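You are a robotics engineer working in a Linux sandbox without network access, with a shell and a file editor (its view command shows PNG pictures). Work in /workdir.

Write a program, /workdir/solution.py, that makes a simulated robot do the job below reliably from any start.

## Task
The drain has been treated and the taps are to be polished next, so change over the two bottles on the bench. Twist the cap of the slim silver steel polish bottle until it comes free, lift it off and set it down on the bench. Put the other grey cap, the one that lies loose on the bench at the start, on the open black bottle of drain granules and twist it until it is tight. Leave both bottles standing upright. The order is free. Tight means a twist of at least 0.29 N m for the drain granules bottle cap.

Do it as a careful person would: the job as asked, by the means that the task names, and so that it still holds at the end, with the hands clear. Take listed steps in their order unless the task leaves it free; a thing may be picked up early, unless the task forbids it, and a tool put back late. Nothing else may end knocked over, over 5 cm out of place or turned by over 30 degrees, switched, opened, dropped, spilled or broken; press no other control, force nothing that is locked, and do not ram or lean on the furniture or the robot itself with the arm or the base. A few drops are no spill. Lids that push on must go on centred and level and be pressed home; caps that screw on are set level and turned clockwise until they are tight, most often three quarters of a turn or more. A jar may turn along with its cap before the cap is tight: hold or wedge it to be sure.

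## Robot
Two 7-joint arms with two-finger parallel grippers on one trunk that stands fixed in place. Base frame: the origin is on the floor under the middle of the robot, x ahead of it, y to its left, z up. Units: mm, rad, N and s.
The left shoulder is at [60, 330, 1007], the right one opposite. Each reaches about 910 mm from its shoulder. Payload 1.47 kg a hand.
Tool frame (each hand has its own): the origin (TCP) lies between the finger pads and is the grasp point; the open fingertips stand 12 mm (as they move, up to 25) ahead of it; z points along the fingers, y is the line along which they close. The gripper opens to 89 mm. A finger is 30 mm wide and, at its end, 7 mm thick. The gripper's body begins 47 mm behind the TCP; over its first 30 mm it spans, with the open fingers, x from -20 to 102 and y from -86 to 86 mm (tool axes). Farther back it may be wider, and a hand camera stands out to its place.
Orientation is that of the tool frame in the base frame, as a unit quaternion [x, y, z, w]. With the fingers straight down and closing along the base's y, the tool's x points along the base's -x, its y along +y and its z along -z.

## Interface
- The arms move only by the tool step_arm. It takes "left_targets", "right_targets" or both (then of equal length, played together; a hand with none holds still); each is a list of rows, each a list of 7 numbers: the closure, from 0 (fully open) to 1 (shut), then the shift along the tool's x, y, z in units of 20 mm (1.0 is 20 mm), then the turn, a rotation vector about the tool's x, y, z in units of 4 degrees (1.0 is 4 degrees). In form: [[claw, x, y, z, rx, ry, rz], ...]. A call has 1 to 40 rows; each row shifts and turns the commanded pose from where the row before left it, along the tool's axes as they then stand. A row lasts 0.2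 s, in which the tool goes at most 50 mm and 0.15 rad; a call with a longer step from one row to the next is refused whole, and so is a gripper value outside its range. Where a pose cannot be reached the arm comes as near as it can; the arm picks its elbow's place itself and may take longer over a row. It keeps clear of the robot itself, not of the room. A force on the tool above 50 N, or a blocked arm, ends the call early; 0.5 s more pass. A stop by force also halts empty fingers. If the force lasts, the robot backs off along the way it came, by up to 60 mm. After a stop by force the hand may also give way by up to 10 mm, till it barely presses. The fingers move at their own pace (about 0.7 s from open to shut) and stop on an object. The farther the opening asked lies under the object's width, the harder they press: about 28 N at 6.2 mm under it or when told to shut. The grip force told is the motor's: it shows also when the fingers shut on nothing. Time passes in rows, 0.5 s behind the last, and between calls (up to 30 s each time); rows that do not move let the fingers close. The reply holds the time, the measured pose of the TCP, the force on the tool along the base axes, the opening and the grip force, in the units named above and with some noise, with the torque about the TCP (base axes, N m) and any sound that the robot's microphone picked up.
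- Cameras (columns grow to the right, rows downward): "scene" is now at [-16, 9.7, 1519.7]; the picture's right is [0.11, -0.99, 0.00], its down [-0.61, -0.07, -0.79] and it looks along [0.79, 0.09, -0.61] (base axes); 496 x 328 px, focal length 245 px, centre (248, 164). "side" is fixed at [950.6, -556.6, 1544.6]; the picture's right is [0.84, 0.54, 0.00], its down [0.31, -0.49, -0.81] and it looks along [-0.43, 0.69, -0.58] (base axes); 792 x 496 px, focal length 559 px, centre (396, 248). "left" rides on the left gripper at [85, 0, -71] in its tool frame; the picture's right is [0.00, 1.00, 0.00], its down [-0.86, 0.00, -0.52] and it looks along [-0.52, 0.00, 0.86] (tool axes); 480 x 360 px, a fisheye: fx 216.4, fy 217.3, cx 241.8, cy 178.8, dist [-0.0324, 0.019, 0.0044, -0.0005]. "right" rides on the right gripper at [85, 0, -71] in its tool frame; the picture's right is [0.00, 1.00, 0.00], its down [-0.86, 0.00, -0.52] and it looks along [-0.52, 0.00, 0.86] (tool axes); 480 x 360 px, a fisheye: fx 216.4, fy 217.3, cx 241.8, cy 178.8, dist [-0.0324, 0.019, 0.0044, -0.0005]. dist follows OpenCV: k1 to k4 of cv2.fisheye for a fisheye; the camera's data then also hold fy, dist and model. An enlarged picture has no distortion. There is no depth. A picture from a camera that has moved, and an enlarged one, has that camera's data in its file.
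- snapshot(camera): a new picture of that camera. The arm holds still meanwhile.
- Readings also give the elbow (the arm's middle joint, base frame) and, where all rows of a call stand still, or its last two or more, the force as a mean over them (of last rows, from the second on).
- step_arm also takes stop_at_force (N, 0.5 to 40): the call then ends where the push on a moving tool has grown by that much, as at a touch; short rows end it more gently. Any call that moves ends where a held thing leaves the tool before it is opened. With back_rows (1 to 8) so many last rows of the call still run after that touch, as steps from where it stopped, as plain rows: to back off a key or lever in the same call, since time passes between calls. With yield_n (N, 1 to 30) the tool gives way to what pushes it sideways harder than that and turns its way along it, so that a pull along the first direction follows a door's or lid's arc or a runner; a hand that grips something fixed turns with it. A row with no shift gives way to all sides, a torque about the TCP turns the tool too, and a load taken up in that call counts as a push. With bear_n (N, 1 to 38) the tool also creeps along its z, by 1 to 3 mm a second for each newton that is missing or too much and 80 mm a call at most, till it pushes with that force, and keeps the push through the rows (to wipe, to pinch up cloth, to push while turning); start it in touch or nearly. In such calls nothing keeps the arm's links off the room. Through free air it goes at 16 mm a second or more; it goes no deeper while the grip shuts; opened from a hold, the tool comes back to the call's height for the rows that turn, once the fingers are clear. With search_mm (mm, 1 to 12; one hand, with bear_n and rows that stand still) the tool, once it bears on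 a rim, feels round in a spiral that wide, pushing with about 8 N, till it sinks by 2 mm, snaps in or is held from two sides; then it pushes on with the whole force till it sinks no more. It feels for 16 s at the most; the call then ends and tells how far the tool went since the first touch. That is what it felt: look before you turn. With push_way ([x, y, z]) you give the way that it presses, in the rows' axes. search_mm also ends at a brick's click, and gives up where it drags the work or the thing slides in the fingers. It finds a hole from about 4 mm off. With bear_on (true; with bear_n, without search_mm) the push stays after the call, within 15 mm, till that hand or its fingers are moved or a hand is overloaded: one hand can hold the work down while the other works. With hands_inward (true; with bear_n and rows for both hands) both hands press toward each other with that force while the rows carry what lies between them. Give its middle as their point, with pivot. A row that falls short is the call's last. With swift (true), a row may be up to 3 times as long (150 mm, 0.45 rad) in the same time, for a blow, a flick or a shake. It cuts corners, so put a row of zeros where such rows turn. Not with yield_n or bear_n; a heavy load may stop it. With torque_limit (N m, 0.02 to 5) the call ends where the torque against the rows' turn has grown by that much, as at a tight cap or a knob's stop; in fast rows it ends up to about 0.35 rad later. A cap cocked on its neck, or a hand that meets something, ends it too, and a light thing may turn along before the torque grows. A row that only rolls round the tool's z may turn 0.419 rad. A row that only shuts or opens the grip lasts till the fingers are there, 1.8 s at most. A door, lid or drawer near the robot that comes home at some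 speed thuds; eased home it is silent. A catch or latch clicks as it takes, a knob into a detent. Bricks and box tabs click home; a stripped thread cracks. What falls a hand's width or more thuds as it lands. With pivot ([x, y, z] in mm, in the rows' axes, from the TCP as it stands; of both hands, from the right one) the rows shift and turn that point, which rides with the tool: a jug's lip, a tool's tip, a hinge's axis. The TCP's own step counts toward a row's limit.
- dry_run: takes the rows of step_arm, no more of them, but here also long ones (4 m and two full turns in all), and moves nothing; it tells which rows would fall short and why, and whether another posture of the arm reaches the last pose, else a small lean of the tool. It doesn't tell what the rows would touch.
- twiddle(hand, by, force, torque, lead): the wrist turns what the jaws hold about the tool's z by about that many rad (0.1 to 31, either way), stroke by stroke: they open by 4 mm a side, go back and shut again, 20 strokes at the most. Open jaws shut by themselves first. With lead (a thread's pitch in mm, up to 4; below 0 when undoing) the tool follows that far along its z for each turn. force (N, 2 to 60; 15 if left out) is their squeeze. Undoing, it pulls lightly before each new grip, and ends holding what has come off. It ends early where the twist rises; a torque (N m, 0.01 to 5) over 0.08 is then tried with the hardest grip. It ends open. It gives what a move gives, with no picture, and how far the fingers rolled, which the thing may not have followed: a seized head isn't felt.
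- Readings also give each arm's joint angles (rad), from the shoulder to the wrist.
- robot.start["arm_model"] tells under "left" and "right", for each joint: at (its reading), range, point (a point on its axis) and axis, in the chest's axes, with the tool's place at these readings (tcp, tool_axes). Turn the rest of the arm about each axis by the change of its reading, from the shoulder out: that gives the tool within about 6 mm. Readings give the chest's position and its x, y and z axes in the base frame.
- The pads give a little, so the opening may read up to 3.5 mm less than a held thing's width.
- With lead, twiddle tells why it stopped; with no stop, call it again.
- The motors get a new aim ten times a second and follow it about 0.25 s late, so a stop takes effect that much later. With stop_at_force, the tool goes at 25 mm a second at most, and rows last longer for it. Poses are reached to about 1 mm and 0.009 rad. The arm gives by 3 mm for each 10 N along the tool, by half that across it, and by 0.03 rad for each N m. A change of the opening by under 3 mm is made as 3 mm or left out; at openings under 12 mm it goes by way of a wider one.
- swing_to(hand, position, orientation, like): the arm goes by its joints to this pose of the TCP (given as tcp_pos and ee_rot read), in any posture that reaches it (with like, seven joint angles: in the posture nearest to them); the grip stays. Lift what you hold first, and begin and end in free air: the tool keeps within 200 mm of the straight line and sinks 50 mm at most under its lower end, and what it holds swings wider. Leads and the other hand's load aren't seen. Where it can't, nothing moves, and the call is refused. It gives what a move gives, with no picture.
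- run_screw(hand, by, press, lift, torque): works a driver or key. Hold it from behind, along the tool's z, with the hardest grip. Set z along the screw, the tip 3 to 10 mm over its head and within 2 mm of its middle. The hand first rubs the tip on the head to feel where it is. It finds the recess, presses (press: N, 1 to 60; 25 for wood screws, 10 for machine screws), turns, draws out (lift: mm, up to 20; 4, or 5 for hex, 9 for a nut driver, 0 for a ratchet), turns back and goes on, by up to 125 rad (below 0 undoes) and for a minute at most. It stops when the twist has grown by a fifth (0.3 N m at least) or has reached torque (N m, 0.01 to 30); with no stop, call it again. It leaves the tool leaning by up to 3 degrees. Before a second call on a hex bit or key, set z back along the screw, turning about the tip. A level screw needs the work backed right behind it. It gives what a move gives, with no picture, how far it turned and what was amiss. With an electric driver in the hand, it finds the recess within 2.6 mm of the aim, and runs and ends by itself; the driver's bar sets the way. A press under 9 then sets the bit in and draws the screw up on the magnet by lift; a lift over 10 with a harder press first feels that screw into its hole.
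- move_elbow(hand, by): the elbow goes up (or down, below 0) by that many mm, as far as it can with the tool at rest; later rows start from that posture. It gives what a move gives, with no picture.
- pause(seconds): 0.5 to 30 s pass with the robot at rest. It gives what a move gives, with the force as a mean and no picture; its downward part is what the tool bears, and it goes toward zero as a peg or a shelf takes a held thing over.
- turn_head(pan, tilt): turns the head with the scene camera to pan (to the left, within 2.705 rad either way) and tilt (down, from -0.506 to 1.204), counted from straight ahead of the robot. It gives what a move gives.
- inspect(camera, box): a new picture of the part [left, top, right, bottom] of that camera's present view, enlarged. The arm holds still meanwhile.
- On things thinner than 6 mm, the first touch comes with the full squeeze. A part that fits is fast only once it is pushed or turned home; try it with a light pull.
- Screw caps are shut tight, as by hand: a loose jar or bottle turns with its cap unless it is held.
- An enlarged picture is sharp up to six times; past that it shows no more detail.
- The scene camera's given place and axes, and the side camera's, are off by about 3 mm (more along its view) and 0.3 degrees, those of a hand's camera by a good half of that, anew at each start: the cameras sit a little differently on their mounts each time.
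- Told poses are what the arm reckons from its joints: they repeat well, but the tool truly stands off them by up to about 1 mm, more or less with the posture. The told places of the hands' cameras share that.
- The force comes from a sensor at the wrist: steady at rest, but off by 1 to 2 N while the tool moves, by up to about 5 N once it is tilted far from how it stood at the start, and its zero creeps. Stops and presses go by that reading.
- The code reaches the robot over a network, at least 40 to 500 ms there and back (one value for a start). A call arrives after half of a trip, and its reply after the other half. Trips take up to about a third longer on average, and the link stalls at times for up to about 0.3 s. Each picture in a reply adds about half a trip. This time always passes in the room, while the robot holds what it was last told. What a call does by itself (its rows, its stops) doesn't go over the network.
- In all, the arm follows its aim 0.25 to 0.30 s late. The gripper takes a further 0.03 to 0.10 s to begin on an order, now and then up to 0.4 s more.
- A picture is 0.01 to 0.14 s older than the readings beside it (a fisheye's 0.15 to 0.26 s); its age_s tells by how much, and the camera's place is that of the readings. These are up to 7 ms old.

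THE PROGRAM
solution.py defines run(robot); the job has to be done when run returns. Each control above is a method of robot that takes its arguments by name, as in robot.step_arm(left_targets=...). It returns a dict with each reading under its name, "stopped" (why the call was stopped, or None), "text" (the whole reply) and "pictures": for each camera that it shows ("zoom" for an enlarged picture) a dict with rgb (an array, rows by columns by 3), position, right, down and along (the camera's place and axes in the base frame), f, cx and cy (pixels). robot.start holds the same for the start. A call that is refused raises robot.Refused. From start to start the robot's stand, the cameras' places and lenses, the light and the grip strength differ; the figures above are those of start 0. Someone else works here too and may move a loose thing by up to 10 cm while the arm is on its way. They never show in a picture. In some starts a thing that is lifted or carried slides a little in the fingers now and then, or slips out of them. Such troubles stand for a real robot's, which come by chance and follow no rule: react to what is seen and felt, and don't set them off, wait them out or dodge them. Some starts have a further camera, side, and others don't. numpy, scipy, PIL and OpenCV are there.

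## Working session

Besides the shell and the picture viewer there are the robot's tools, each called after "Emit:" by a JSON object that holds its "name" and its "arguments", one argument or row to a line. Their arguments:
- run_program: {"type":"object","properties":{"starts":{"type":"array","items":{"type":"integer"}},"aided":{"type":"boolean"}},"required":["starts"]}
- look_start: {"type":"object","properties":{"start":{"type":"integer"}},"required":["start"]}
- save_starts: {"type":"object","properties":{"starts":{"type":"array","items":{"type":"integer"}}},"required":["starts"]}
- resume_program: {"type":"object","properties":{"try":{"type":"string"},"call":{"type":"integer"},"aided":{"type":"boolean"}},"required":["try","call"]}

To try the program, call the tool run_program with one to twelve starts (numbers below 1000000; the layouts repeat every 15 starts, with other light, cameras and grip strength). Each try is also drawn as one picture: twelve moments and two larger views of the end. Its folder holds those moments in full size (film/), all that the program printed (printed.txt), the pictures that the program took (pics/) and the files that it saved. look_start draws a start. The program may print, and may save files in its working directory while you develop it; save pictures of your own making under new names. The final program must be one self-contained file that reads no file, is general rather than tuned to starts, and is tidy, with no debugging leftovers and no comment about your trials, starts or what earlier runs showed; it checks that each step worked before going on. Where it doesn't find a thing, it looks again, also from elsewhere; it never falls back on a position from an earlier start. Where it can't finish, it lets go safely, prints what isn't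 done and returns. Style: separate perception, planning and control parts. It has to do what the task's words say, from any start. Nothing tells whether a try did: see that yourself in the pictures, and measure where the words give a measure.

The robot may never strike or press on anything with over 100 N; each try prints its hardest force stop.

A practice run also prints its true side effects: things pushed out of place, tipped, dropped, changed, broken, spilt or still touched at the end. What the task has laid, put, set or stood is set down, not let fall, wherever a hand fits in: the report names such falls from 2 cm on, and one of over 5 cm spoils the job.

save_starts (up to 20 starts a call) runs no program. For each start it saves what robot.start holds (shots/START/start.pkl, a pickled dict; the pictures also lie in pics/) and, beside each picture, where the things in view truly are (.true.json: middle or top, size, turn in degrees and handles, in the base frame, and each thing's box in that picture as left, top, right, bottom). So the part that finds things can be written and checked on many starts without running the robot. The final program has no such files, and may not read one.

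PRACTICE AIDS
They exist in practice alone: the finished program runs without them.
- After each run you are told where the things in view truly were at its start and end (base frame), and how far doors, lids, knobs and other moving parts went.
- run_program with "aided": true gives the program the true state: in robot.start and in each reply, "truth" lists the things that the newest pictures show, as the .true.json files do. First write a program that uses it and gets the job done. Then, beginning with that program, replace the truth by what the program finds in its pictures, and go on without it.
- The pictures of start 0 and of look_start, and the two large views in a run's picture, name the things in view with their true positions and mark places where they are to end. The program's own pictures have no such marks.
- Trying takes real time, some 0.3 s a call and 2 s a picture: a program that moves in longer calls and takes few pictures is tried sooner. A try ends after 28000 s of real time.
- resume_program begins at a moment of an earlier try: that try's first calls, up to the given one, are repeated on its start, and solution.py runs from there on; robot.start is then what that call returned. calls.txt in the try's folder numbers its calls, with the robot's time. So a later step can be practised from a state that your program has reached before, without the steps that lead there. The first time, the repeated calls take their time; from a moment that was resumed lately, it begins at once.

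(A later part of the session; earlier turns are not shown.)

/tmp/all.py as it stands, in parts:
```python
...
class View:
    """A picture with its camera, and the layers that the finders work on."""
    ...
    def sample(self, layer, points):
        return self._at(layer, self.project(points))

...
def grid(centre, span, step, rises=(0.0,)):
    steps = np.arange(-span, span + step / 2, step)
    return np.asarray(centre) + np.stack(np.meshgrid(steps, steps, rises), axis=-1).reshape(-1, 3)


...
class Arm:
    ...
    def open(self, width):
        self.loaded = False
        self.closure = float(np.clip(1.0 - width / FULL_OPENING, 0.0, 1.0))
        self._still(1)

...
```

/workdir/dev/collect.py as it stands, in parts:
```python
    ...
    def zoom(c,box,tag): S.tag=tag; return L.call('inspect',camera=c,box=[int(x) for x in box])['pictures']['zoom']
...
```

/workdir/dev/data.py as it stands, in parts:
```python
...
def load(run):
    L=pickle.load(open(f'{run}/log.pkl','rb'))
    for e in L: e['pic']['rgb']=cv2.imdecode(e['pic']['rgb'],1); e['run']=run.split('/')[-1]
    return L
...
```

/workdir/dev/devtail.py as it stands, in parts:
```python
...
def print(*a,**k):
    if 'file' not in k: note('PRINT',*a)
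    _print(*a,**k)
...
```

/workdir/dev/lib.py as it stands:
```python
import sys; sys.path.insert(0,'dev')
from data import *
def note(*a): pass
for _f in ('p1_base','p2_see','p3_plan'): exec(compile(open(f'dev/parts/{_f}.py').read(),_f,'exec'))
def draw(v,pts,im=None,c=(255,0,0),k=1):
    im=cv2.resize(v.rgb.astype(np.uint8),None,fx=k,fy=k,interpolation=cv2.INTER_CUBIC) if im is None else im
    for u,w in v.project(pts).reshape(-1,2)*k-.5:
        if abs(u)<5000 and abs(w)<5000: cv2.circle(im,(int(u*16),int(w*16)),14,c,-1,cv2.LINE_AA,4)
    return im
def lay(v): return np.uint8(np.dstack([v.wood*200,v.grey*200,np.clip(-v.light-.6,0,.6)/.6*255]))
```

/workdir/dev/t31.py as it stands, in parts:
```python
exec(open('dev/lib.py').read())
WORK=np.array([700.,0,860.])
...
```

Emit:
{"name": "run_program", "arguments": {
  "starts": [101,102,103,104,105,106,107,108,109,110],
  "aided": false
}}

```text
start 101: the program ran to its end; ended at 384 s after 199 calls; force stops 0; side effects: none; picture: runs/028_start101/film.png
truly, at the start (base frame, mm): steel polish bottle middle [740.0, 200.0, 966.0], turned -90.0 degrees; drain granules bottle middle [740.0, -20.0, 984.0], turned -90.0 degrees; steel polish bottle cap middle [740.0, 200.0, 1067.0], turned -90.0 degrees
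truly, at the end (base frame, mm): steel polish bottle middle [741.0, 199.0, 966.0], turned -89.0 degrees; drain granules bottle middle [742.0, -20.0, 984.0], turned -87.0 degrees; toothbrush head middle [938.0, -480.0, 1049.0], turned -90.0 degrees; electric toothbrush power button middle [924.0, -480.0, 965.0], slid to -0.0 (shut 0.0, open 3.0); drain granules bottle cap middle [742.0, -20.0, 1103.0], turned 40.0 degrees; electric toothbrush middle [940.0, -480.0, 935.0], turned -90.0 degrees; bench jug middle [925.0, -200.0, 932.0], turned 0.0 degrees
truly, parts that move: electric toothbrush power button slides from 0 (shut) to 3 (open) mm: -0 at the start, -0 to -0 on the way, -0 at the end; bench third top drawer slides from 0 (shut) to 400 (open) mm: 0 at the start, 0 to 0 on the way, 0 at the end; straightener arm turns from 0 (shut) to 9 (open) degrees: 9 at the start, 9 to 9 on the way, 9 at the end; brush washer switch slides from 0 (shut) to 18 (open) mm: 0 at the start, 0 to 0 on the way, 0 at the end; roller heater switch slides from 0 (shut) to 18 (open) mm: 0 at the start, 0 to 0 on the way, 0 at the end; wax warmer dial turns from 0 (shut) to 180 (open) degrees: 0 at the start, 0 to 0 on the way, 0 at the end; brush washer pad turns from 0 (shut) to 360 (open) degrees: 0 at the start, 0 to 0 on the way, 0 at the end; bench second top drawer slides from 0 (shut) to 400 (open) mm: 0 at the start, 0 to 0 on the way, 0 at the end
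Done: capping the drain granules bottle.
Done: uncapping the steel polish bottle.
Done: setting its cap down on the bench.
Done: leaving both bottles upright in their places.

start 102: the program ran to its end; ended at 334 s after 200 calls; force stops 0; side effects: none; picture: runs/028_start102/film.png
truly, at the start (base frame, mm): steel polish bottle middle [740.0, 200.0, 966.0], turned -90.0 degrees; drain granules bottle middle [740.0, -20.0, 984.0], turned -90.0 degrees
truly, at the end (base frame, mm): steel polish bottle middle [740.0, 198.0, 967.0], turned -89.0 degrees; drain granules bottle middle [740.0, -22.0, 984.0], turned -90.0 degrees; toothbrush head middle [938.0, -480.0, 1049.0], turned -90.0 degrees; electric toothbrush power button middle [924.0, -480.0, 965.0], slid to -0.0 (shut 0.0, open 3.0); drain granules bottle cap middle [740.0, -22.0, 1102.0], turned 41.0 degrees; electric toothbrush middle [940.0, -480.0, 935.0], turned -90.0 degrees; bench jug middle [925.0, -200.0, 932.0], turned 0.0 degrees
truly, parts that move: electric toothbrush power button slides from 0 (shut) to 3 (open) mm: -0 at the start, -0 to -0 on the way, -0 at the end; bench third top drawer slides from 0 (shut) to 400 (open) mm: 0 at the start, 0 to 0 on the way, 0 at the end; straightener arm turns from 0 (shut) to 9 (open) degrees: 9 at the start, 9 to 9 on the way, 9 at the end; roller heater switch slides from 0 (shut) to 18 (open) mm: 0 at the start, 0 to 0 on the way, 0 at the end; brush washer pad turns from 0 (shut) to 360 (open) degrees: 0 at the start, 0 to 0 on the way, 0 at the end; bench second top drawer slides from 0 (shut) to 400 (open) mm: 0 at the start, 0 to 0 on the way, 0 at the end; ultraviolet steriliser box start button slides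 from 0 (shut) to 3 (open) mm: -0 at the start, -0 to -0 on the way, -0 at the end; brush washer switch slides from 0 (shut) to 18 (open) mm: 0 at the start, 0 to 0 on the way, 0 at the end
Done: capping the drain granules bottle.
Done: uncapping the steel polish bottle.
Done: setting its cap down on the bench.
Done: leaving both bottles upright in their places.

start 103: the program ran to its end; ended at 330 s after 197 calls; force stops 0; side effects: none; picture: runs/028_start103/film.png
truly, at the start (base frame, mm): steel polish bottle middle [740.0, 200.0, 966.0], turned -90.0 degrees; drain granules bottle middle [740.0, -20.0, 984.0], turned -90.0 degrees
truly, at the end (base frame, mm): steel polish bottle middle [737.0, 203.0, 966.0], turned -89.0 degrees; drain granules bottle middle [738.0, -23.0, 984.0], turned -90.0 degrees; toothbrush head middle [938.0, -480.0, 1049.0], turned -90.0 degrees; electric toothbrush power button middle [924.0, -480.0, 965.0], slid to -0.0 (shut 0.0, open 3.0); drain granules bottle cap middle [738.0, -23.0, 1103.0], turned 41.0 degrees; electric toothbrush middle [940.0, -480.0, 935.0], turned -90.0 degrees; bench jug middle [925.0, -200.0, 932.0], turned 0.0 degrees
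truly, parts that move: electric toothbrush power button slides from 0 (shut) to 3 (open) mm: -0 at the start, -0 to -0 on the way, -0 at the end; bench third top drawer slides from 0 (shut) to 400 (open) mm: 0 at the start, 0 to 0 on the way, 0 at the end; straightener arm turns from 0 (shut) to 9 (open) degrees: 9 at the start, 9 to 9 on the way, 9 at the end; roller heater switch slides from 0 (shut) to 18 (open) mm: 0 at the start, 0 to 0 on the way, 0 at the end; brush washer switch slides from 0 (shut) to 18 (open) mm: 0 at the start, 0 to 0 on the way, 0 at the end; brush washer pad turns from 0 (shut) to 360 (open) degrees: 0 at the start, 0 to 0 on the way, 0 at the end; bench second top drawer slides from 0 (shut) to 400 (open) mm: 0 at the start, 0 to 0 on the way, 0 at the end; ultraviolet steriliser box start button slides from 0 (shut) to 3 (open) mm: -0 at the start, -0 to -0 on the way, -0 at the end
Done: capping the drain granules bottle.
Done: uncapping the steel polish bottle.
Done: setting its cap down on the bench.
Done: leaving both bottles upright in their places.

start 104: the program ran to its end; ended at 399 s after 195 calls; force stops 0; side effects: none; picture: runs/028_start104/film.png
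truly, at the start (base frame, mm): steel polish bottle middle [740.0, 200.0, 966.0], turned -90.0 degrees; drain granules bottle middle [740.0, -20.0, 984.0], turned -90.0 degrees
truly, at the end (base frame, mm): steel polish bottle middle [742.0, 199.0, 966.0], turned -88.0 degrees; drain granules bottle middle [738.0, -24.0, 984.0], turned -91.0 degrees; toothbrush head middle [938.0, -480.0, 1049.0], turned -90.0 degrees; electric toothbrush power button middle [924.0, -480.0, 965.0], slid to -0.0 (shut 0.0, open 3.0); drain granules bottle cap middle [738.0, -24.0, 1103.0], turned 40.0 degrees; electric toothbrush middle [940.0, -480.0, 935.0], turned -90.0 degrees; bench jug middle [925.0, -200.0, 932.0], turned 0.0 degrees
truly, parts that move: electric toothbrush power button slides from 0 (shut) to 3 (open) mm: -0 at the start, -0 to -0 on the way, -0 at the end; bench third top drawer slides from 0 (shut) to 400 (open) mm: 0 at the start, 0 to 0 on the way, 0 at the end; straightener arm turns from 0 (shut) to 9 (open) degrees: 9 at the start, 9 to 9 on the way, 9 at the end; roller heater switch slides from 0 (shut) to 18 (open) mm: 0 at the start, 0 to 0 on the way, 0 at the end; wax warmer dial turns from 0 (shut) to 180 (open) degrees: 0 at the start, 0 to 0 on the way, 0 at the end; brush washer pad turns from 0 (shut) to 360 (open) degrees: 0 at the start, 0 to 0 on the way, 0 at the end; bench second top drawer slides from 0 (shut) to 400 (open) mm: 0 at the start, 0 to 0 on the way, 0 at the end; ultraviolet steriliser box start button slides from 0 (shut) to 3 (open) mm: -0 at the start, -0 to -0 on the way, -0 at the end
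Done: capping the drain granules bottle.
Done: uncapping the steel polish bottle.
Done: setting its cap down on the bench.
Done: leaving both bottles upright in their places.

start 105: the program ran to its end; ended at 345 s after 193 calls; force stops 0; side effects: none; picture: runs/028_start105/film.png
truly, at the start (base frame, mm): steel polish bottle middle [790.0, 200.0, 966.0], turned -90.0 degrees; drain granules bottle middle [790.0, -20.0, 984.0], turned -90.0 degrees
truly, at the end (base frame, mm): steel polish bottle middle [788.0, 203.0, 966.0], turned -85.0 degrees; drain granules bottle middle [791.0, -20.0, 984.0], turned -88.0 degrees; toothbrush head middle [988.0, -480.0, 1049.0], turned -90.0 degrees; drain granules bottle cap middle [791.0, -20.0, 1103.0], turned 44.0 degrees; electric toothbrush power button middle [974.0, -480.0, 965.0], slid to -0.0 (shut 0.0, open 3.0); electric toothbrush middle [990.0, -480.0, 935.0], turned -90.0 degrees
truly, parts that move: electric toothbrush power button slides from 0 (shut) to 3 (open) mm: -0 at the start, -0 to -0 on the way, -0 at the end; bench third top drawer slides from 0 (shut) to 400 (open) mm: 0 at the start, 0 to 0 on the way, 0 at the end; straightener arm turns from 0 (shut) to 9 (open) degrees: 9 at the start, 9 to 9 on the way, 9 at the end; roller heater switch slides from 0 (shut) to 18 (open) mm: 0 at the start, 0 to 0 on the way, 0 at the end; wax warmer dial turns from 0 (shut) to 180 (open) degrees: 0 at the start, 0 to 0 on the way, 0 at the end; brush washer pad turns from 0 (shut) to 360 (open) degrees: 0 at the start, 0 to 0 on the way, 0 at the end; bench second top drawer slides from 0 (shut) to 400 (open) mm: 0 at the start, 0 to 0 on the way, 0 at the end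; ultraviolet steriliser box start button slides from 0 (shut) to 3 (open) mm: -0 at the start, -0 to -0 on the way, -0 at the end
Done: capping the drain granules bottle.
Done: uncapping the steel polish bottle.
Done: setting its cap down on the bench.
Done: leaving both bottles upright in their places.

start 106: the program ran to its end; ended at 758 s after 397 calls; force stops 0; side effects: none; picture: runs/028_start106/film.png
truly, at the start (base frame, mm): steel polish bottle middle [690.0, 200.0, 966.0], turned -90.0 degrees; drain granules bottle middle [690.0, -20.0, 984.0], turned -90.0 degrees; steel polish bottle cap middle [690.0, 200.0, 1067.0], turned -90.0 degrees
truly, at the end (base frame, mm): steel polish bottle middle [691.0, 199.0, 966.0], turned -89.0 degrees; drain granules bottle middle [689.0, -23.0, 984.0], turned -89.0 degrees; toothbrush head middle [888.0, -480.0, 1049.0], turned -90.0 degrees; electric toothbrush power button middle [874.0, -480.0, 965.0], slid to -0.0 (shut 0.0, open 3.0); electric toothbrush middle [890.0, -480.0, 935.0], turned -90.0 degrees; drain granules bottle cap middle [689.0, -23.0, 1103.0], turned -154.0 degrees; bench jug middle [887.0, -204.0, 932.0], turned 8.0 degrees; steel polish bottle cap middle [646.0, 124.0, 869.0], turned 171.0 degrees; rechargeable battery middle [819.0, -650.0, 867.0], turned -94.0 degrees; straightener arm middle [963.0, -303.0, 878.0], turned to 9.0 degrees (shut 0.0, open 9.0)
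truly, parts that move: straightener arm turns from 0 (shut) to 9 (open) degrees: 9 at the start, 9 to 9 on the way, 9 at the end; electric toothbrush power button slides from 0 (shut) to 3 (open) mm: -0 at the start, -0 to -0 on the way, -0 at the end; bench third top drawer slides from 0 (shut) to 400 (open) mm: 0 at the start, 0 to 0 on the way, 0 at the end; roller heater switch slides from 0 (shut) to 18 (open) mm: 0 at the start, 0 to 0 on the way, 0 at the end; brush washer switch slides from 0 (shut) to 18 (open) mm: 0 at the start, 0 to 0 on the way, 0 at the end; hair straightener heat slider slides from 0 (shut) to 24 (open) mm: 0 at the start, 0 to 0 on the way, 0 at the end; bench right top drawer slides from 0 (shut) to 400 (open) mm: 0 at the start, 0 to 0 on the way, 0 at the end; brush washer pad turns from 0 (shut) to 360 (open) degrees: 0 at the start, 0 to 0 on the way, 0 at the end
Setback: what the right hand held has slipped out of it.
Setback: what the right hand held has slipped out of it.
Setback: what the right hand held has slipped out of it.
Done: capping the drain granules bottle.
Done: uncapping the steel polish bottle.
Done: setting its cap down on the bench.
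Done: leaving both bottles upright in their places.

start 107: the program ran to its end; ended at 401 s after 197 calls; force stops 0; side effects: none; picture: runs/028_start107/film.png
truly, at the start (base frame, mm): steel polish bottle middle [740.0, 200.0, 966.0], turned -90.0 degrees; drain granules bottle middle [740.0, -20.0, 984.0], turned -90.0 degrees
truly, at the end (base frame, mm): steel polish bottle middle [738.0, 203.0, 966.0], turned -88.0 degrees; drain granules bottle middle [740.0, -21.0, 984.0], turned -90.0 degrees; toothbrush head middle [938.0, -480.0, 1049.0], turned -90.0 degrees; electric toothbrush power button middle [924.0, -480.0, 965.0], slid to -0.0 (shut 0.0, open 3.0); drain granules bottle cap middle [740.0, -21.0, 1103.0], turned 44.0 degrees; electric toothbrush middle [940.0, -480.0, 935.0], turned -90.0 degrees; bench jug middle [925.0, -200.0, 932.0], turned 0.0 degrees
truly, parts that move: electric toothbrush power button slides from 0 (shut) to 3 (open) mm: -0 at the start, -0 to -0 on the way, -0 at the end; bench third top drawer slides from 0 (shut) to 400 (open) mm: 0 at the start, 0 to 0 on the way, 0 at the end; straightener arm turns from 0 (shut) to 9 (open) degrees: 9 at the start, 9 to 9 on the way, 9 at the end; roller heater switch slides from 0 (shut) to 18 (open) mm: 0 at the start, 0 to 0 on the way, 0 at the end; brush washer switch slides from 0 (shut) to 18 (open) mm: 0 at the start, 0 to 0 on the way, 0 at the end; brush washer pad turns from 0 (shut) to 360 (open) degrees: 0 at the start, 0 to 0 on the way, 0 at the end; bench second top drawer slides from 0 (shut) to 400 (open) mm: 0 at the start, 0 to 0 on the way, 0 at the end; ultraviolet steriliser box start button slides from 0 (shut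) to 3 (open) mm: -0 at the start, -0 to -0 on the way, -0 at the end
Done: capping the drain granules bottle.
Done: uncapping the steel polish bottle.
Done: setting its cap down on the bench.
Done: leaving both bottles upright in their places.

start 108: the program ran to its end; ended at 344 s after 193 calls; force stops 0; side effects: none; picture: runs/028_start108/film.png
truly, at the start (base frame, mm): steel polish bottle middle [790.0, 200.0, 966.0], turned -90.0 degrees; drain granules bottle middle [790.0, -20.0, 984.0], turned -90.0 degrees
truly, at the end (base frame, mm): steel polish bottle middle [788.0, 202.0, 966.0], turned -89.0 degrees; drain granules bottle middle [792.0, -20.0, 984.0], turned -89.0 degrees; toothbrush head middle [988.0, -480.0, 1049.0], turned -90.0 degrees; drain granules bottle cap middle [792.0, -20.0, 1103.0], turned 41.0 degrees; electric toothbrush power button middle [974.0, -480.0, 965.0], slid to -0.0 (shut 0.0, open 3.0); electric toothbrush middle [990.0, -480.0, 935.0], turned -90.0 degrees
truly, parts that move: electric toothbrush power button slides from 0 (shut) to 3 (open) mm: -0 at the start, -0 to -0 on the way, -0 at the end; bench third top drawer slides from 0 (shut) to 400 (open) mm: 0 at the start, 0 to 0 on the way, 0 at the end; straightener arm turns from 0 (shut) to 9 (open) degrees: 9 at the start, 9 to 9 on the way, 9 at the end; roller heater switch slides from 0 (shut) to 18 (open) mm: 0 at the start, 0 to 0 on the way, 0 at the end; brush washer switch slides from 0 (shut) to 18 (open) mm: 0 at the start, 0 to 0 on the way, 0 at the end; wax warmer dial turns from 0 (shut) to 180 (open) degrees: 0 at the start, 0 to 0 on the way, 0 at the end; brush washer pad turns from 0 (shut) to 360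 (open) degrees: 0 at the start, 0 to 0 on the way, 0 at the end; bench second top drawer slides from 0 (shut) to 400 (open) mm: 0 at the start, 0 to 0 on the way, 0 at the end
Done: capping the drain granules bottle.
Done: uncapping the steel polish bottle.
Done: setting its cap down on the bench.
Done: leaving both bottles upright in their places.

start 109: the program ran to its end; ended at 342 s after 188 calls; force stops 0; side effects: none; picture: runs/028_start109/film.png
truly, at the start (base frame, mm): steel polish bottle middle [690.0, 200.0, 966.0], turned -90.0 degrees; drain granules bottle middle [690.0, -20.0, 984.0], turned -90.0 degrees; steel polish bottle cap middle [690.0, 200.0, 1067.0], turned -90.0 degrees
truly, at the end (base frame, mm): steel polish bottle middle [690.0, 200.0, 966.0], turned -89.0 degrees; drain granules bottle middle [691.0, -22.0, 984.0], turned -90.0 degrees; toothbrush head middle [888.0, -480.0, 1049.0], turned -90.0 degrees; electric toothbrush power button middle [874.0, -480.0, 965.0], slid to -0.0 (shut 0.0, open 3.0); electric toothbrush middle [890.0, -480.0, 935.0], turned -90.0 degrees; drain granules bottle cap middle [691.0, -22.0, 1103.0], turned 40.0 degrees; bench jug middle [875.0, -200.0, 932.0], turned 0.0 degrees; steel polish bottle cap middle [647.0, 123.0, 869.0], turned 174.0 degrees; rechargeable battery middle [819.0, -650.0, 867.0], turned -94.0 degrees; straightener arm middle [963.0, -303.0, 878.0], turned to 9.0 degrees (shut 0.0, open 9.0)
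truly, parts that move: straightener arm turns from 0 (shut) to 9 (open) degrees: 9 at the start, 9 to 9 on the way, 9 at the end; electric toothbrush power button slides from 0 (shut) to 3 (open) mm: -0 at the start, -0 to -0 on the way, -0 at the end; bench third top drawer slides from 0 (shut) to 400 (open) mm: 0 at the start, 0 to 0 on the way, 0 at the end; brush washer switch slides from 0 (shut) to 18 (open) mm: 0 at the start, 0 to 0 on the way, 0 at the end; roller heater switch slides from 0 (shut) to 18 (open) mm: 0 at the start, 0 to 0 on the way, 0 at the end; brush washer pad turns from 0 (shut) to 360 (open) degrees: 0 at the start, 0 to 0 on the way, 0 at the end; bench second top drawer slides from 0 (shut) to 400 (open) mm: 0 at the start, 0 to 0 on the way, 0 at the end; ultraviolet steriliser box start button slides from 0 (shut) to 3 (open) mm: -0 at the start, -0 to -0 on the way, -0 at the end
Done: capping the drain granules bottle.
Done: uncapping the steel polish bottle.
Done: setting its cap down on the bench.
Done: leaving both bottles upright in their places.

start 110: the program ran to its end; ended at 382 s after 190 calls; force stops 0; side effects: none; picture: runs/028_start110/film.png
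truly, at the start (base frame, mm): steel polish bottle middle [740.0, 200.0, 966.0], turned -90.0 degrees; drain granules bottle middle [740.0, -20.0, 984.0], turned -90.0 degrees
truly, at the end (base frame, mm): steel polish bottle middle [737.0, 202.0, 966.0], turned -90.0 degrees; drain granules bottle middle [741.0, -19.0, 984.0], turned -88.0 degrees; toothbrush head middle [938.0, -480.0, 1049.0], turned -90.0 degrees; electric toothbrush power button middle [924.0, -480.0, 965.0], slid to -0.0 (shut 0.0, open 3.0); drain granules bottle cap middle [741.0, -19.0, 1103.0], turned 49.0 degrees; electric toothbrush middle [940.0, -480.0, 935.0], turned -90.0 degrees; bench jug middle [925.0, -200.0, 932.0], turned 0.0 degrees
truly, parts that move: electric toothbrush power button slides from 0 (shut) to 3 (open) mm: -0 at the start, -0 to -0 on the way, -0 at the end; bench third top drawer slides from 0 (shut) to 400 (open) mm: 0 at the start, 0 to 0 on the way, 0 at the end; straightener arm turns from 0 (shut) to 9 (open) degrees: 9 at the start, 9 to 9 on the way, 9 at the end; roller heater switch slides from 0 (shut) to 18 (open) mm: 0 at the start, 0 to 0 on the way, 0 at the end; brush washer switch slides from 0 (shut) to 18 (open) mm: 0 at the start, 0 to 0 on the way, 0 at the end; brush washer pad turns from 0 (shut) to 360 (open) degrees: 0 at the start, 0 to 0 on the way, 0 at the end; bench second top drawer slides from 0 (shut) to 400 (open) mm: 0 at the start, 0 to 0 on the way, 0 at the end; ultraviolet steriliser box start button slides from 0 (shut) to 3 (open) mm: -0 at the start, -0 to -0 on the way, -0 at the end
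Done: capping the drain granules bottle.
Done: uncapping the steel polish bottle.
Done: setting its cap down on the bench.
Done: leaving both bottles upright in their places.
```

```bash
cd /workdir; ls runs/028_start106 runs/028_start106/film; ls runs/028_start106/pics | wc -l; sed -n 1,12p runs/028_start101/calls.txt | cut -c1-250; sed -n 66,100p runs/028_start101/calls.txt | cut -c1-200
```

```text
runs/028_start106:
calls.txt
film
film.png
pics
printed.txt
solution.py

runs/028_start106/film:
00_0s.png
01_34s.png
02_61s.png
03_99s.png
04_147s.png
05_192s.png
06_275s.png
07_349s.png
08_462s.png
09_624s.png
10_696s.png
11_758s.png
160
1 3.9 s swing_to
2 5.4 s move_elbow
3 11.6 s swing_to
4 13.0 s turn_head
5 14.3 s pause
6 14.5 s snapshot
7 14.9 s inspect
8 18.7 s pause
9 18.9 s snapshot
10 19.4 s inspect
11 21.3 s step_arm
12 24.6 s step_arm
66 137.4 s step_arm
67 142.8 s step_arm
68 144.1 s pause
69 145.4 s step_arm
70 148.4 s step_arm
71 149.7 s pause
72 151.4 s step_arm
73 154.6 s step_arm
74 155.8 s pause
75 156.8 s step_arm
76 158.1 s pause
77 159.1 s step_arm
78 160.4 s pause
79 161.4 s step_arm
80 162.7 s pause
81 163.7 s step_arm
82 164.9 s pause
83 166.0 s step_arm
84 167.2 s pause
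85 168.2 s step_arm
86 169.5 s pause
87 170.5 s step_arm
88 171.8 s pause
89 172.8 s step_arm
90 174.1 s pause
91 175.1 s step_arm
92 176.4 s pause
93 177.6 s step_arm
94 180.4 s step_arm
95 181.8 s step_arm
96 184.2 s step_arm
97 189.3 s step_arm
98 191.4 s swing_to
99 193.0 s move_elbow
100 197.3 s step_arm
```

View /workdir/runs/028_start106/film.png

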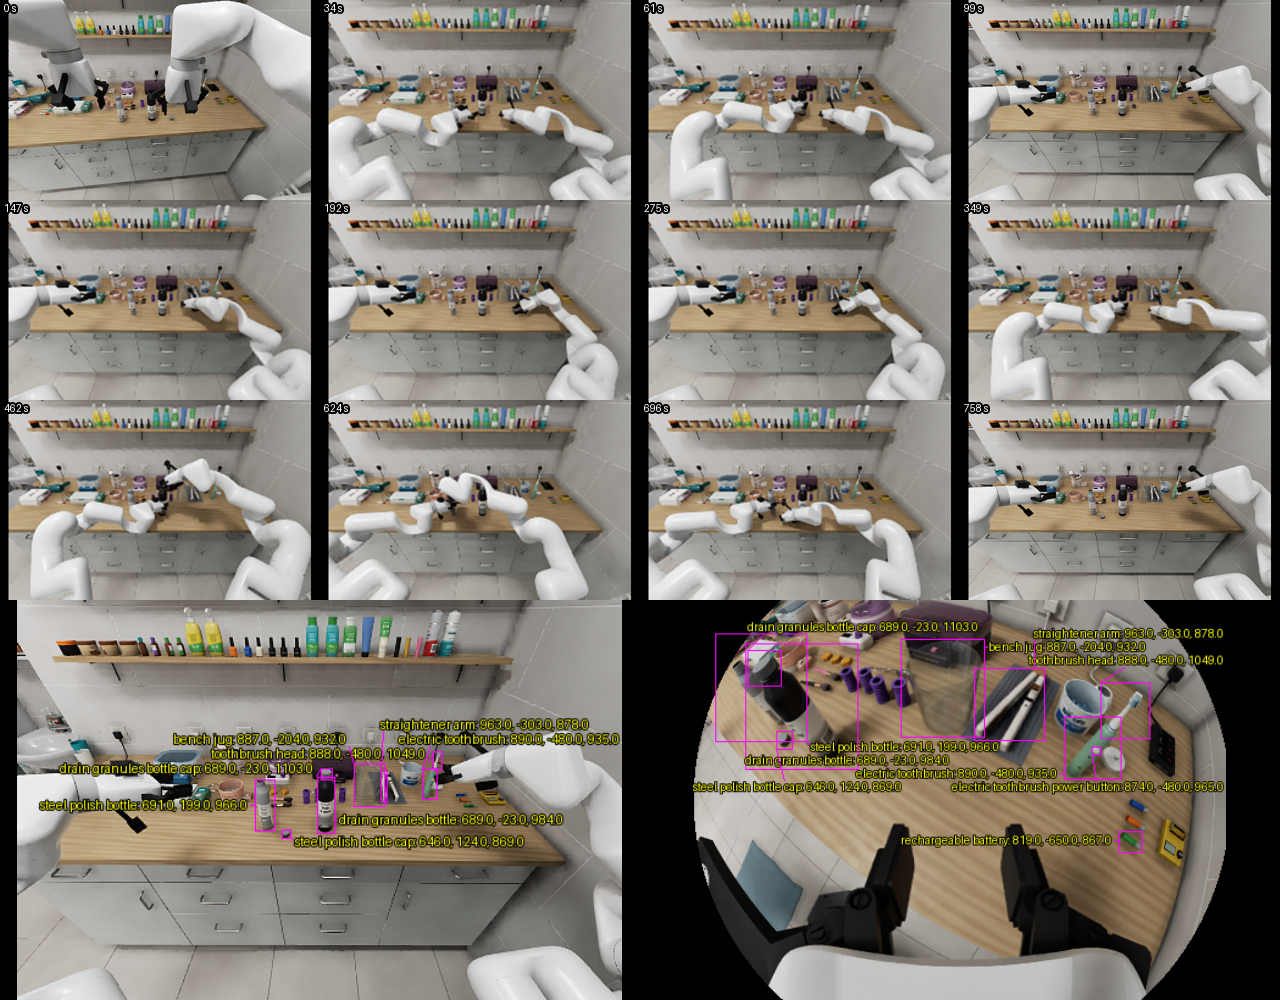

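```bash
cd /workdir; ls runs/028_start101/pics | tail -8; cat > dev/t32.py <<'E'
exec(open('dev/lib.py').read())
import json,sys
ims=[]
for r in sorted(glob.glob(sys.argv[1])):
    f=sorted(glob.glob(r+'/pics/*zoom.png'))[-1]
    p=json.load(open(f[:-4]+'.json')); im=cv2.imread(f)[:,:,::-1]
    c=im[30:270,110:330].copy(); c=cv2.resize(c,None,fx=2,fy=2,interpolation=cv2.INTER_CUBIC)
    cv2.putText(c,r[-3:],(5,30),0,1,(255,0,0),2); ims.append(c); print(f)
__import__('data').grid(ims,5,400)
E
python dev/t32.py 'runs/028*'
```

```text
219_right.json
219_right.png
220_zoom.json
220_zoom.png
229_scene.json
229_scene.png
230_zoom.json
230_zoom.png
runs/028_start101/pics/230_zoom.png
runs/028_start102/pics/230_zoom.png
runs/028_start103/pics/228_zoom.png
runs/028_start104/pics/226_zoom.png
runs/028_start105/pics/224_zoom.png
runs/028_start106/pics/437_zoom.png
runs/028_start107/pics/229_zoom.png
runs/028_start108/pics/224_zoom.png
runs/028_start109/pics/216_zoom.png
runs/028_start110/pics/220_zoom.png
```

View /workdir/pics/m.png

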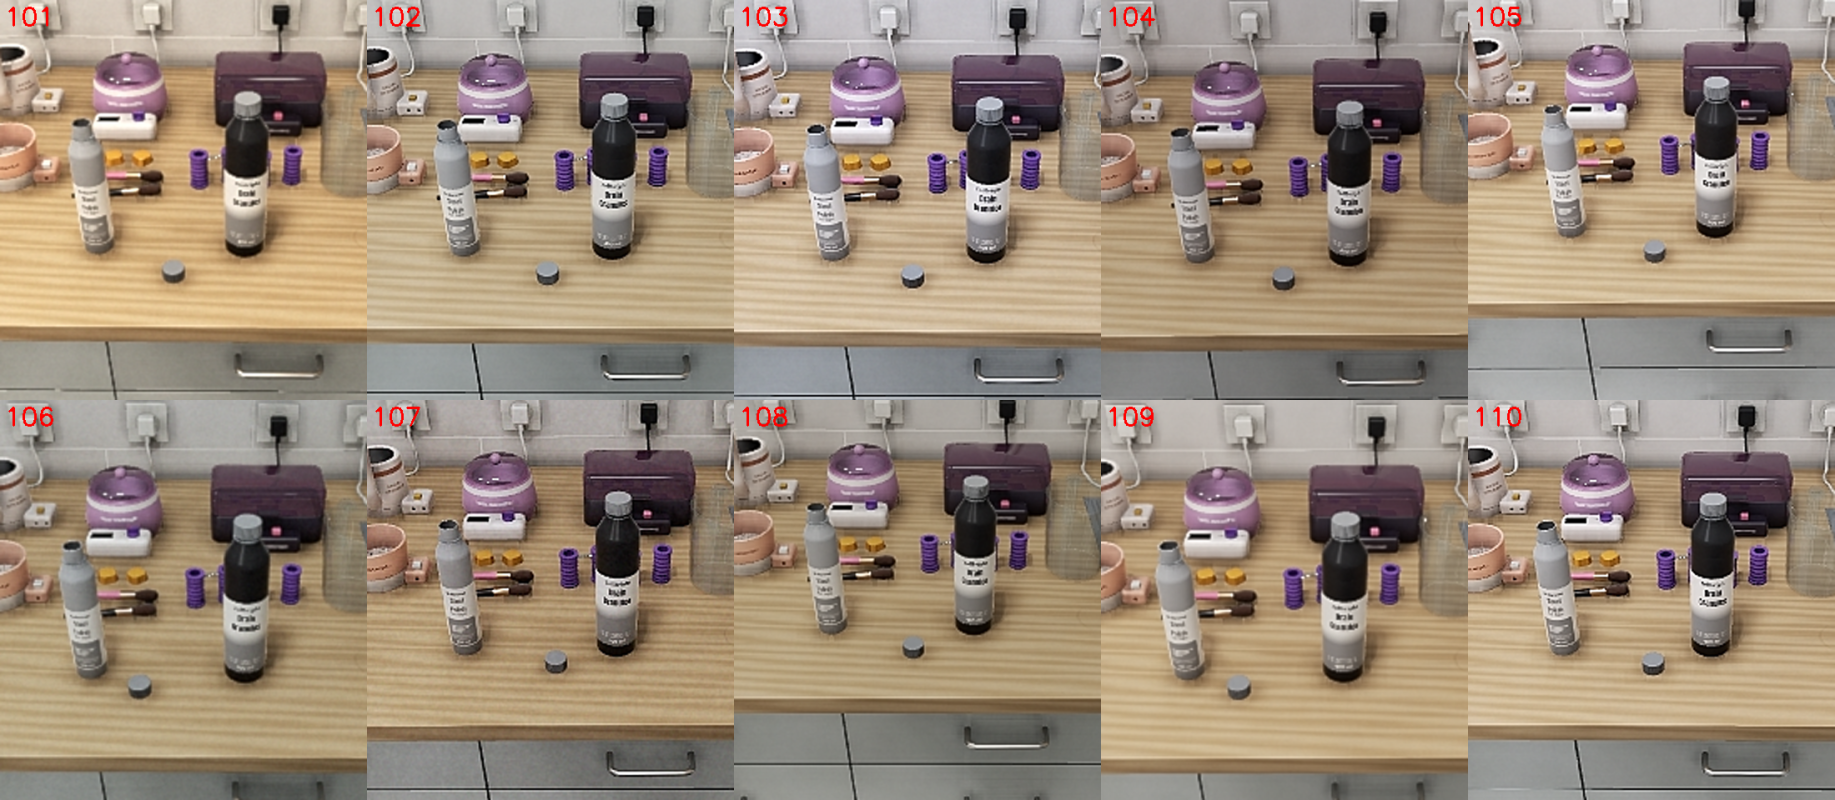

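```bash
cd /workdir; ls runs/028_start106/pics/*.png | xargs -n1 basename | tr '\n' ' '; python - <<'E'
import sys; sys.path.insert(0,'dev')
from data import *
import os
fs=[f for f in sorted(glob.glob('runs/028_start106/pics/*.png')) if 55<int(os.path.basename(f)[:3])<175 and 'scene' not in f]
ims=[]
for f in fs[:24]:
    im=cv2.resize(cv2.imread(f)[:,:,::-1].copy(),(400,290)); cv2.putText(im,os.path.basename(f)[:-4],(5,22),0,.7,(255,0,0),2); ims.append(im)
grid(ims,5,270)
E
```

```text
000_left.png 000_right.png 000_scene.png 000_side.png 008_scene.png 009_zoom.png 011_right.png 012_zoom.png 018_right.png 019_zoom.png 024_left.png 032_right.png 033_zoom.png 037_right.png 038_zoom.png 043_right.png 044_zoom.png 067_scene.png 068_zoom.png 070_right.png 071_zoom.png 076_right.png 077_zoom.png 096_scene.png 097_zoom.png 099_right.png 100_zoom.png 105_right.png 106_zoom.png 121_right.png 122_zoom.png 127_right.png 128_zoom.png 145_right.png 146_zoom.png 150_right.png 151_zoom.png 168_right.png 169_zoom.png 173_right.png 174_zoom.png 190_right.png 191_zoom.png 195_left.png 202_right.png 203_zoom.png 206_right.png 207_zoom.png 212_right.png 213_zoom.png 232_scene.png 233_zoom.png 235_right.png 236_zoom.png 240_right.png 241_zoom.png 255_left.png 262_right.png 263_zoom.png 266_right.png 267_zoom.png 272_right.png 273_zoom.png 282_right.png 283_zoom.png 356_scene.png 357_zoom.png 361_left.png 367_right.png 368_zoom.png 371_right.png 372_zoom.png 419_scene.png 420_zoom.png 422_right.png 423_zoom.png 427_right.png 428_zoom.png 436_scene.png 437_zoom.png 
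```

View /workdir/pics/m.png

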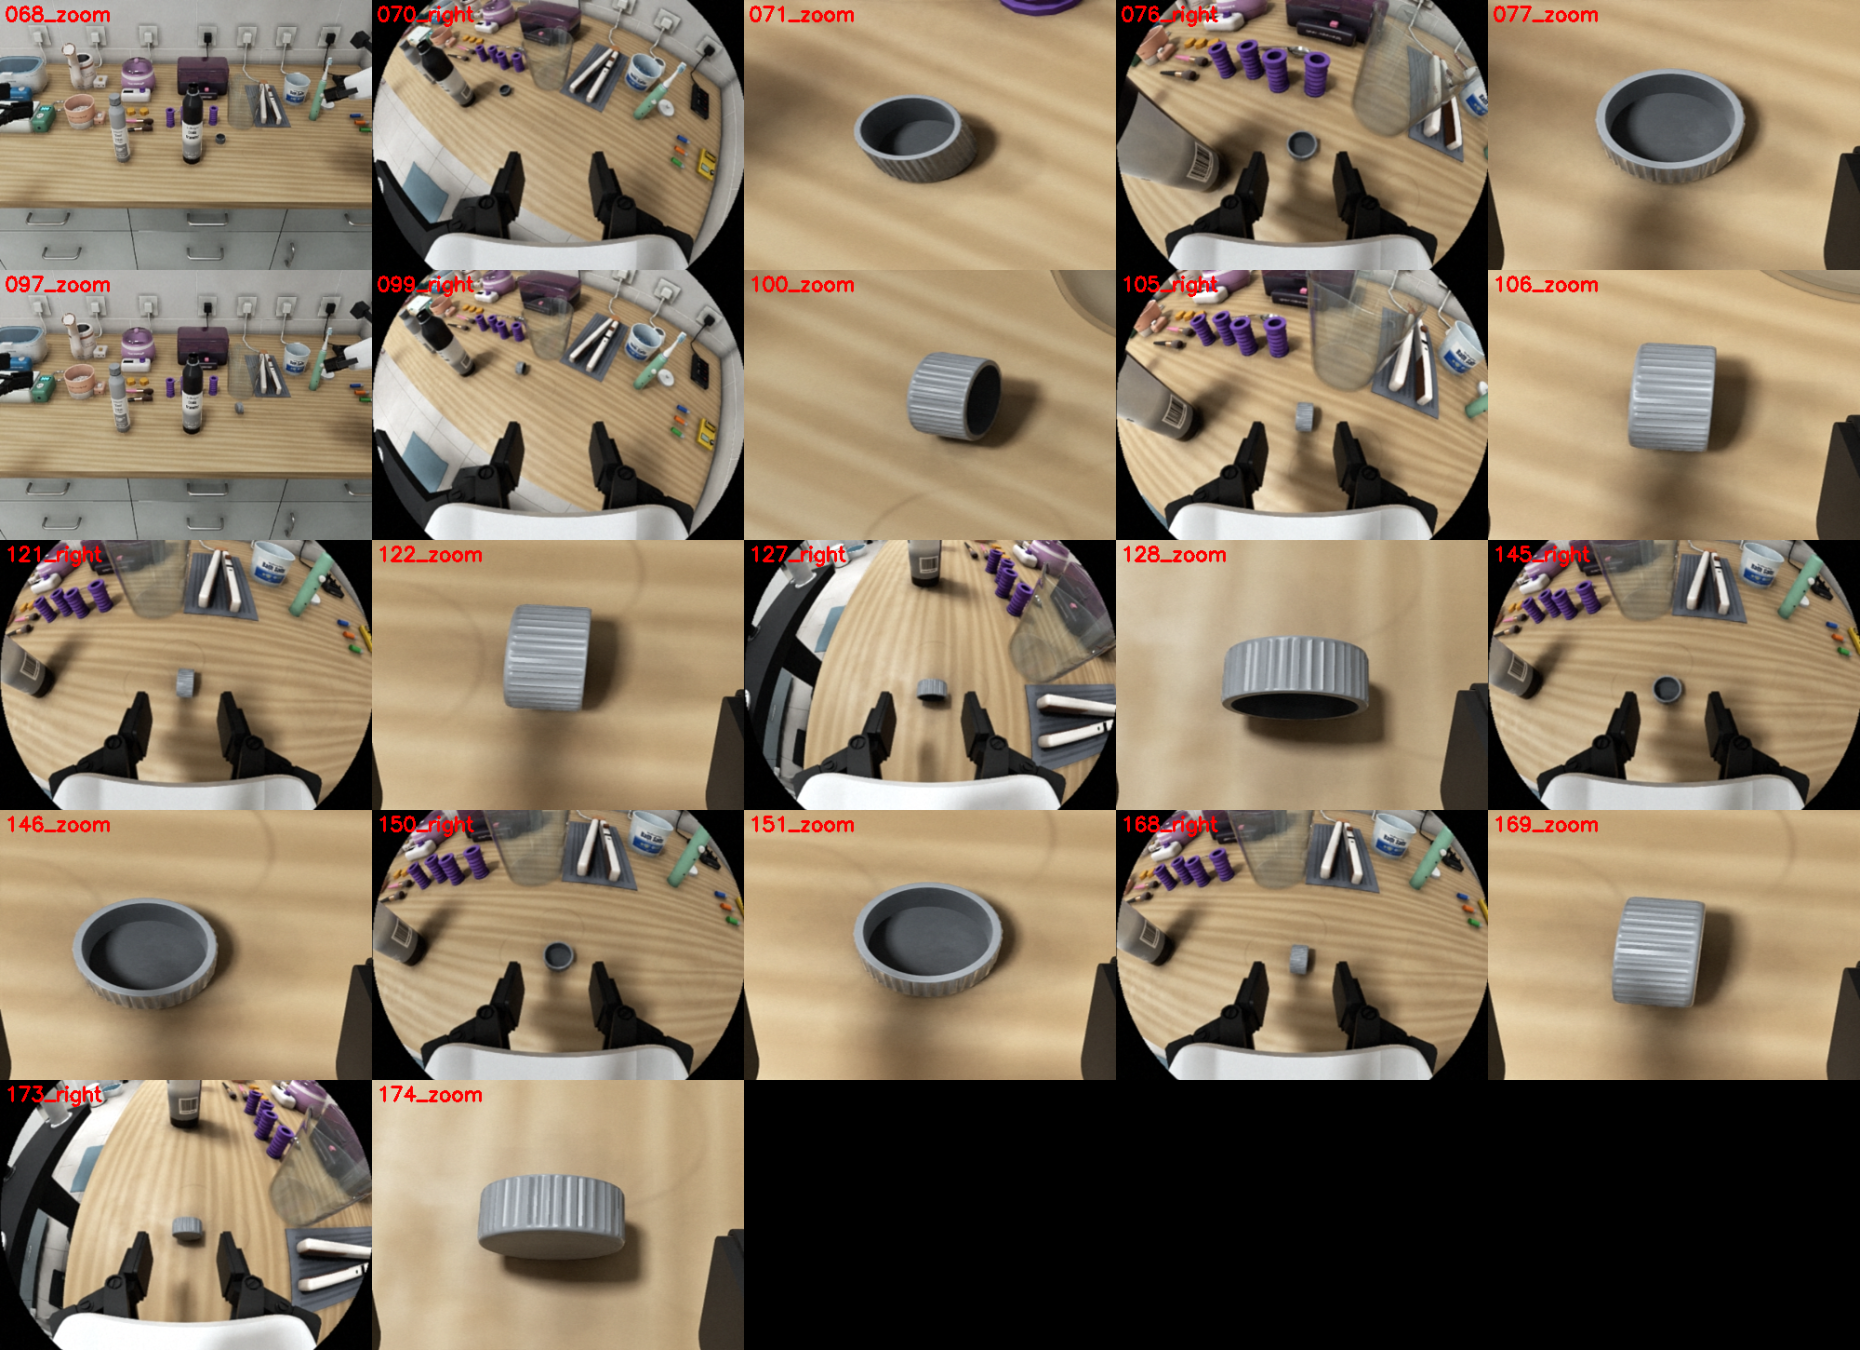

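```bash
cd /workdir; cat runs/028_start106/pics/070_right.json | head -c 600; cat > dev/t33.py <<'E'
exec(open('dev/lib.py').read())
import json,os
def pic(f):
    p=json.load(open(f[:-4]+'.json')); p['rgb']=cv2.imread(f)[:,:,::-1].copy()
    if 'f' not in p: p['f']=p.get('fx',p.get('focal'))
    return View(p)
ims=[]
X,Y=np.meshgrid(np.arange(940,640,-1.),np.arange(-60,-330,-1.),indexing='ij'); pts=np.dstack([X,Y,X*0+862])
for n in '011 043 070 076 099 105 121 127 145 150 168 173 190 212 235'.split():
    v=pic(f'runs/028_start106/pics/{n}_right.png')
    im=np.uint8(np.dstack([v.sample(v.rgb[...,k],pts) for k in range(3)])).copy()
    for x in (780,800,820): cv2.line(im,(0,940-x),(60,940-x),(255,0,0),1); cv2.line(im,(220,940-x),(270,940-x),(255,0,0),1)
    cv2.putText(im,n,(5,22),0,.7,(255,0,0),2); ims.append(im)
__import__('data').grid(ims,5,380)
E
python dev/t33.py
```

```text
{"position": [614.3, -383.3, 1248.9], "right": [0.5035, -0.864, 0.0002], "down": [-0.8177, -0.4766, -0.3227], "along": [0.279, 0.1623, -0.9465], "f": 216.4, "cx": 241.8, "cy": 178.8, "fy": 217.3, "dist": [-0.0324, 0.019, 0.0044, -0.0005], "model": "fisheye", "age_s": 0.172}
```

View /workdir/pics/m.png

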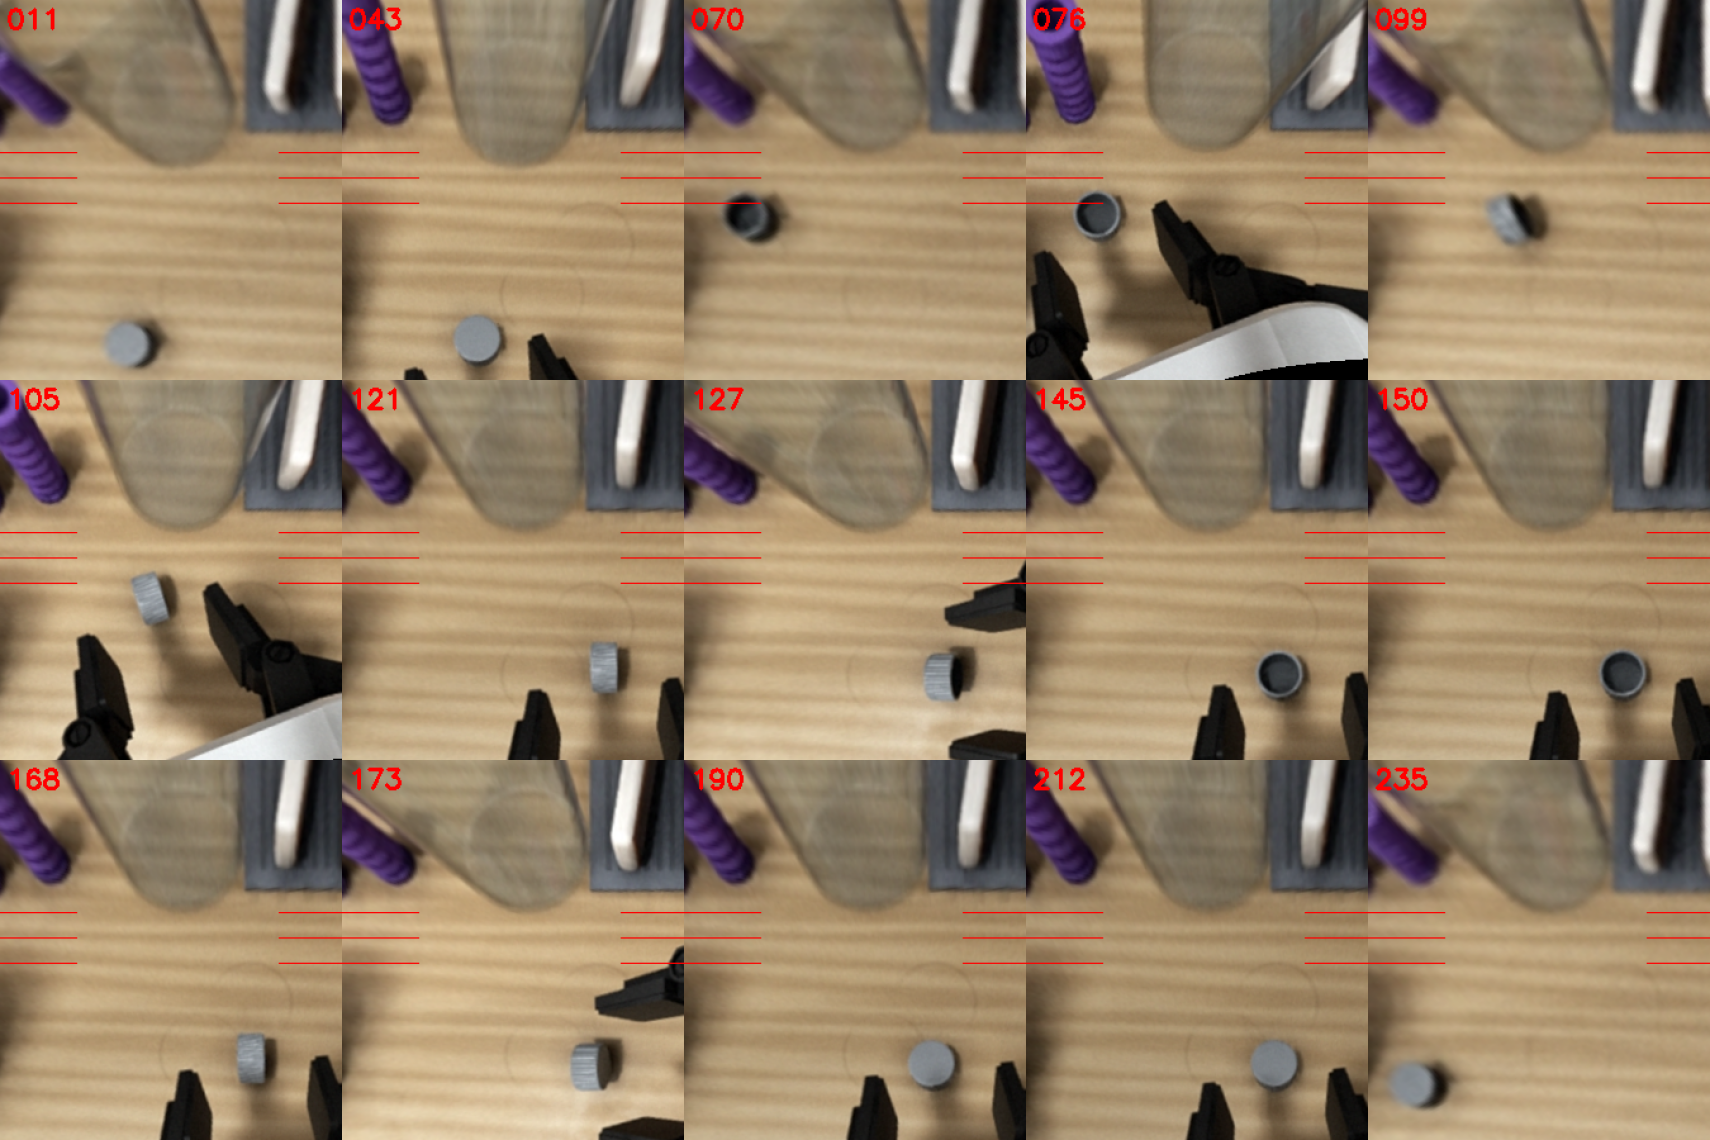

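```bash
cd /workdir; cp solution.py dev/final_028.py; sed -n 34,62p runs/028_start106/calls.txt | tr '\n' ';'; echo; sed -n 34,60p runs/028_start109/calls.txt | tr '\n' ';'; cat > solution.py <<'E'
def run(robot):
    s = robot.start
    print({k: v for k, v in s.items() if k.startswith("right_")}, s.get("stopped"))
    for cam in ("scene", "side", "right"):
        try:
            r = robot.snapshot(camera=cam)
            print(cam, [(t["name"], t["centre"], t.get("size")) for t in r["truth"] if "jug" in t["name"] or "cap" in t["name"]])
        except robot.Refused as e:
            print(e)
E
```

```text
34 62.2 s snapshot;35 62.7 s inspect;36 65.1 s step_arm;37 70.4 s step_arm;38 71.5 s step_arm;39 72.7 s step_arm;40 74.2 s step_arm;41 77.5 s step_arm;42 79.0 s step_arm;43 80.4 s step_arm;44 81.9 s step_arm;45 84.3 s step_arm;46 88.0 s step_arm;47 89.7 s swing_to;48 91.2 s move_elbow;49 95.3 s step_arm;50 96.4 s swing_to;51 97.7 s turn_head;52 99.0 s pause;53 99.2 s snapshot;54 99.6 s inspect;55 101.6 s pause;56 101.9 s snapshot;57 102.4 s inspect;58 104.0 s step_arm;59 107.7 s step_arm;60 109.0 s pause;61 109.2 s snapshot;62 109.6 s inspect;
34 58.9 s snapshot;35 59.2 s inspect;36 61.5 s step_arm;37 66.2 s step_arm;38 67.1 s step_arm;39 68.2 s step_arm;40 69.6 s step_arm;41 77.7 s step_arm;42 78.9 s pause;43 79.0 s snapshot;44 79.3 s inspect;45 80.6 s step_arm;46 84.7 s step_arm;47 85.8 s pause;48 90.4 s step_arm;49 91.6 s pause;50 92.7 s step_arm;51 95.4 s step_arm;52 96.6 s pause;53 97.7 s step_arm;54 103.1 s step_arm;55 104.2 s pause;56 106.4 s step_arm;57 109.2 s step_arm;58 110.3 s pause;59 111.7 s step_arm;60 117.0 s step_arm;
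```

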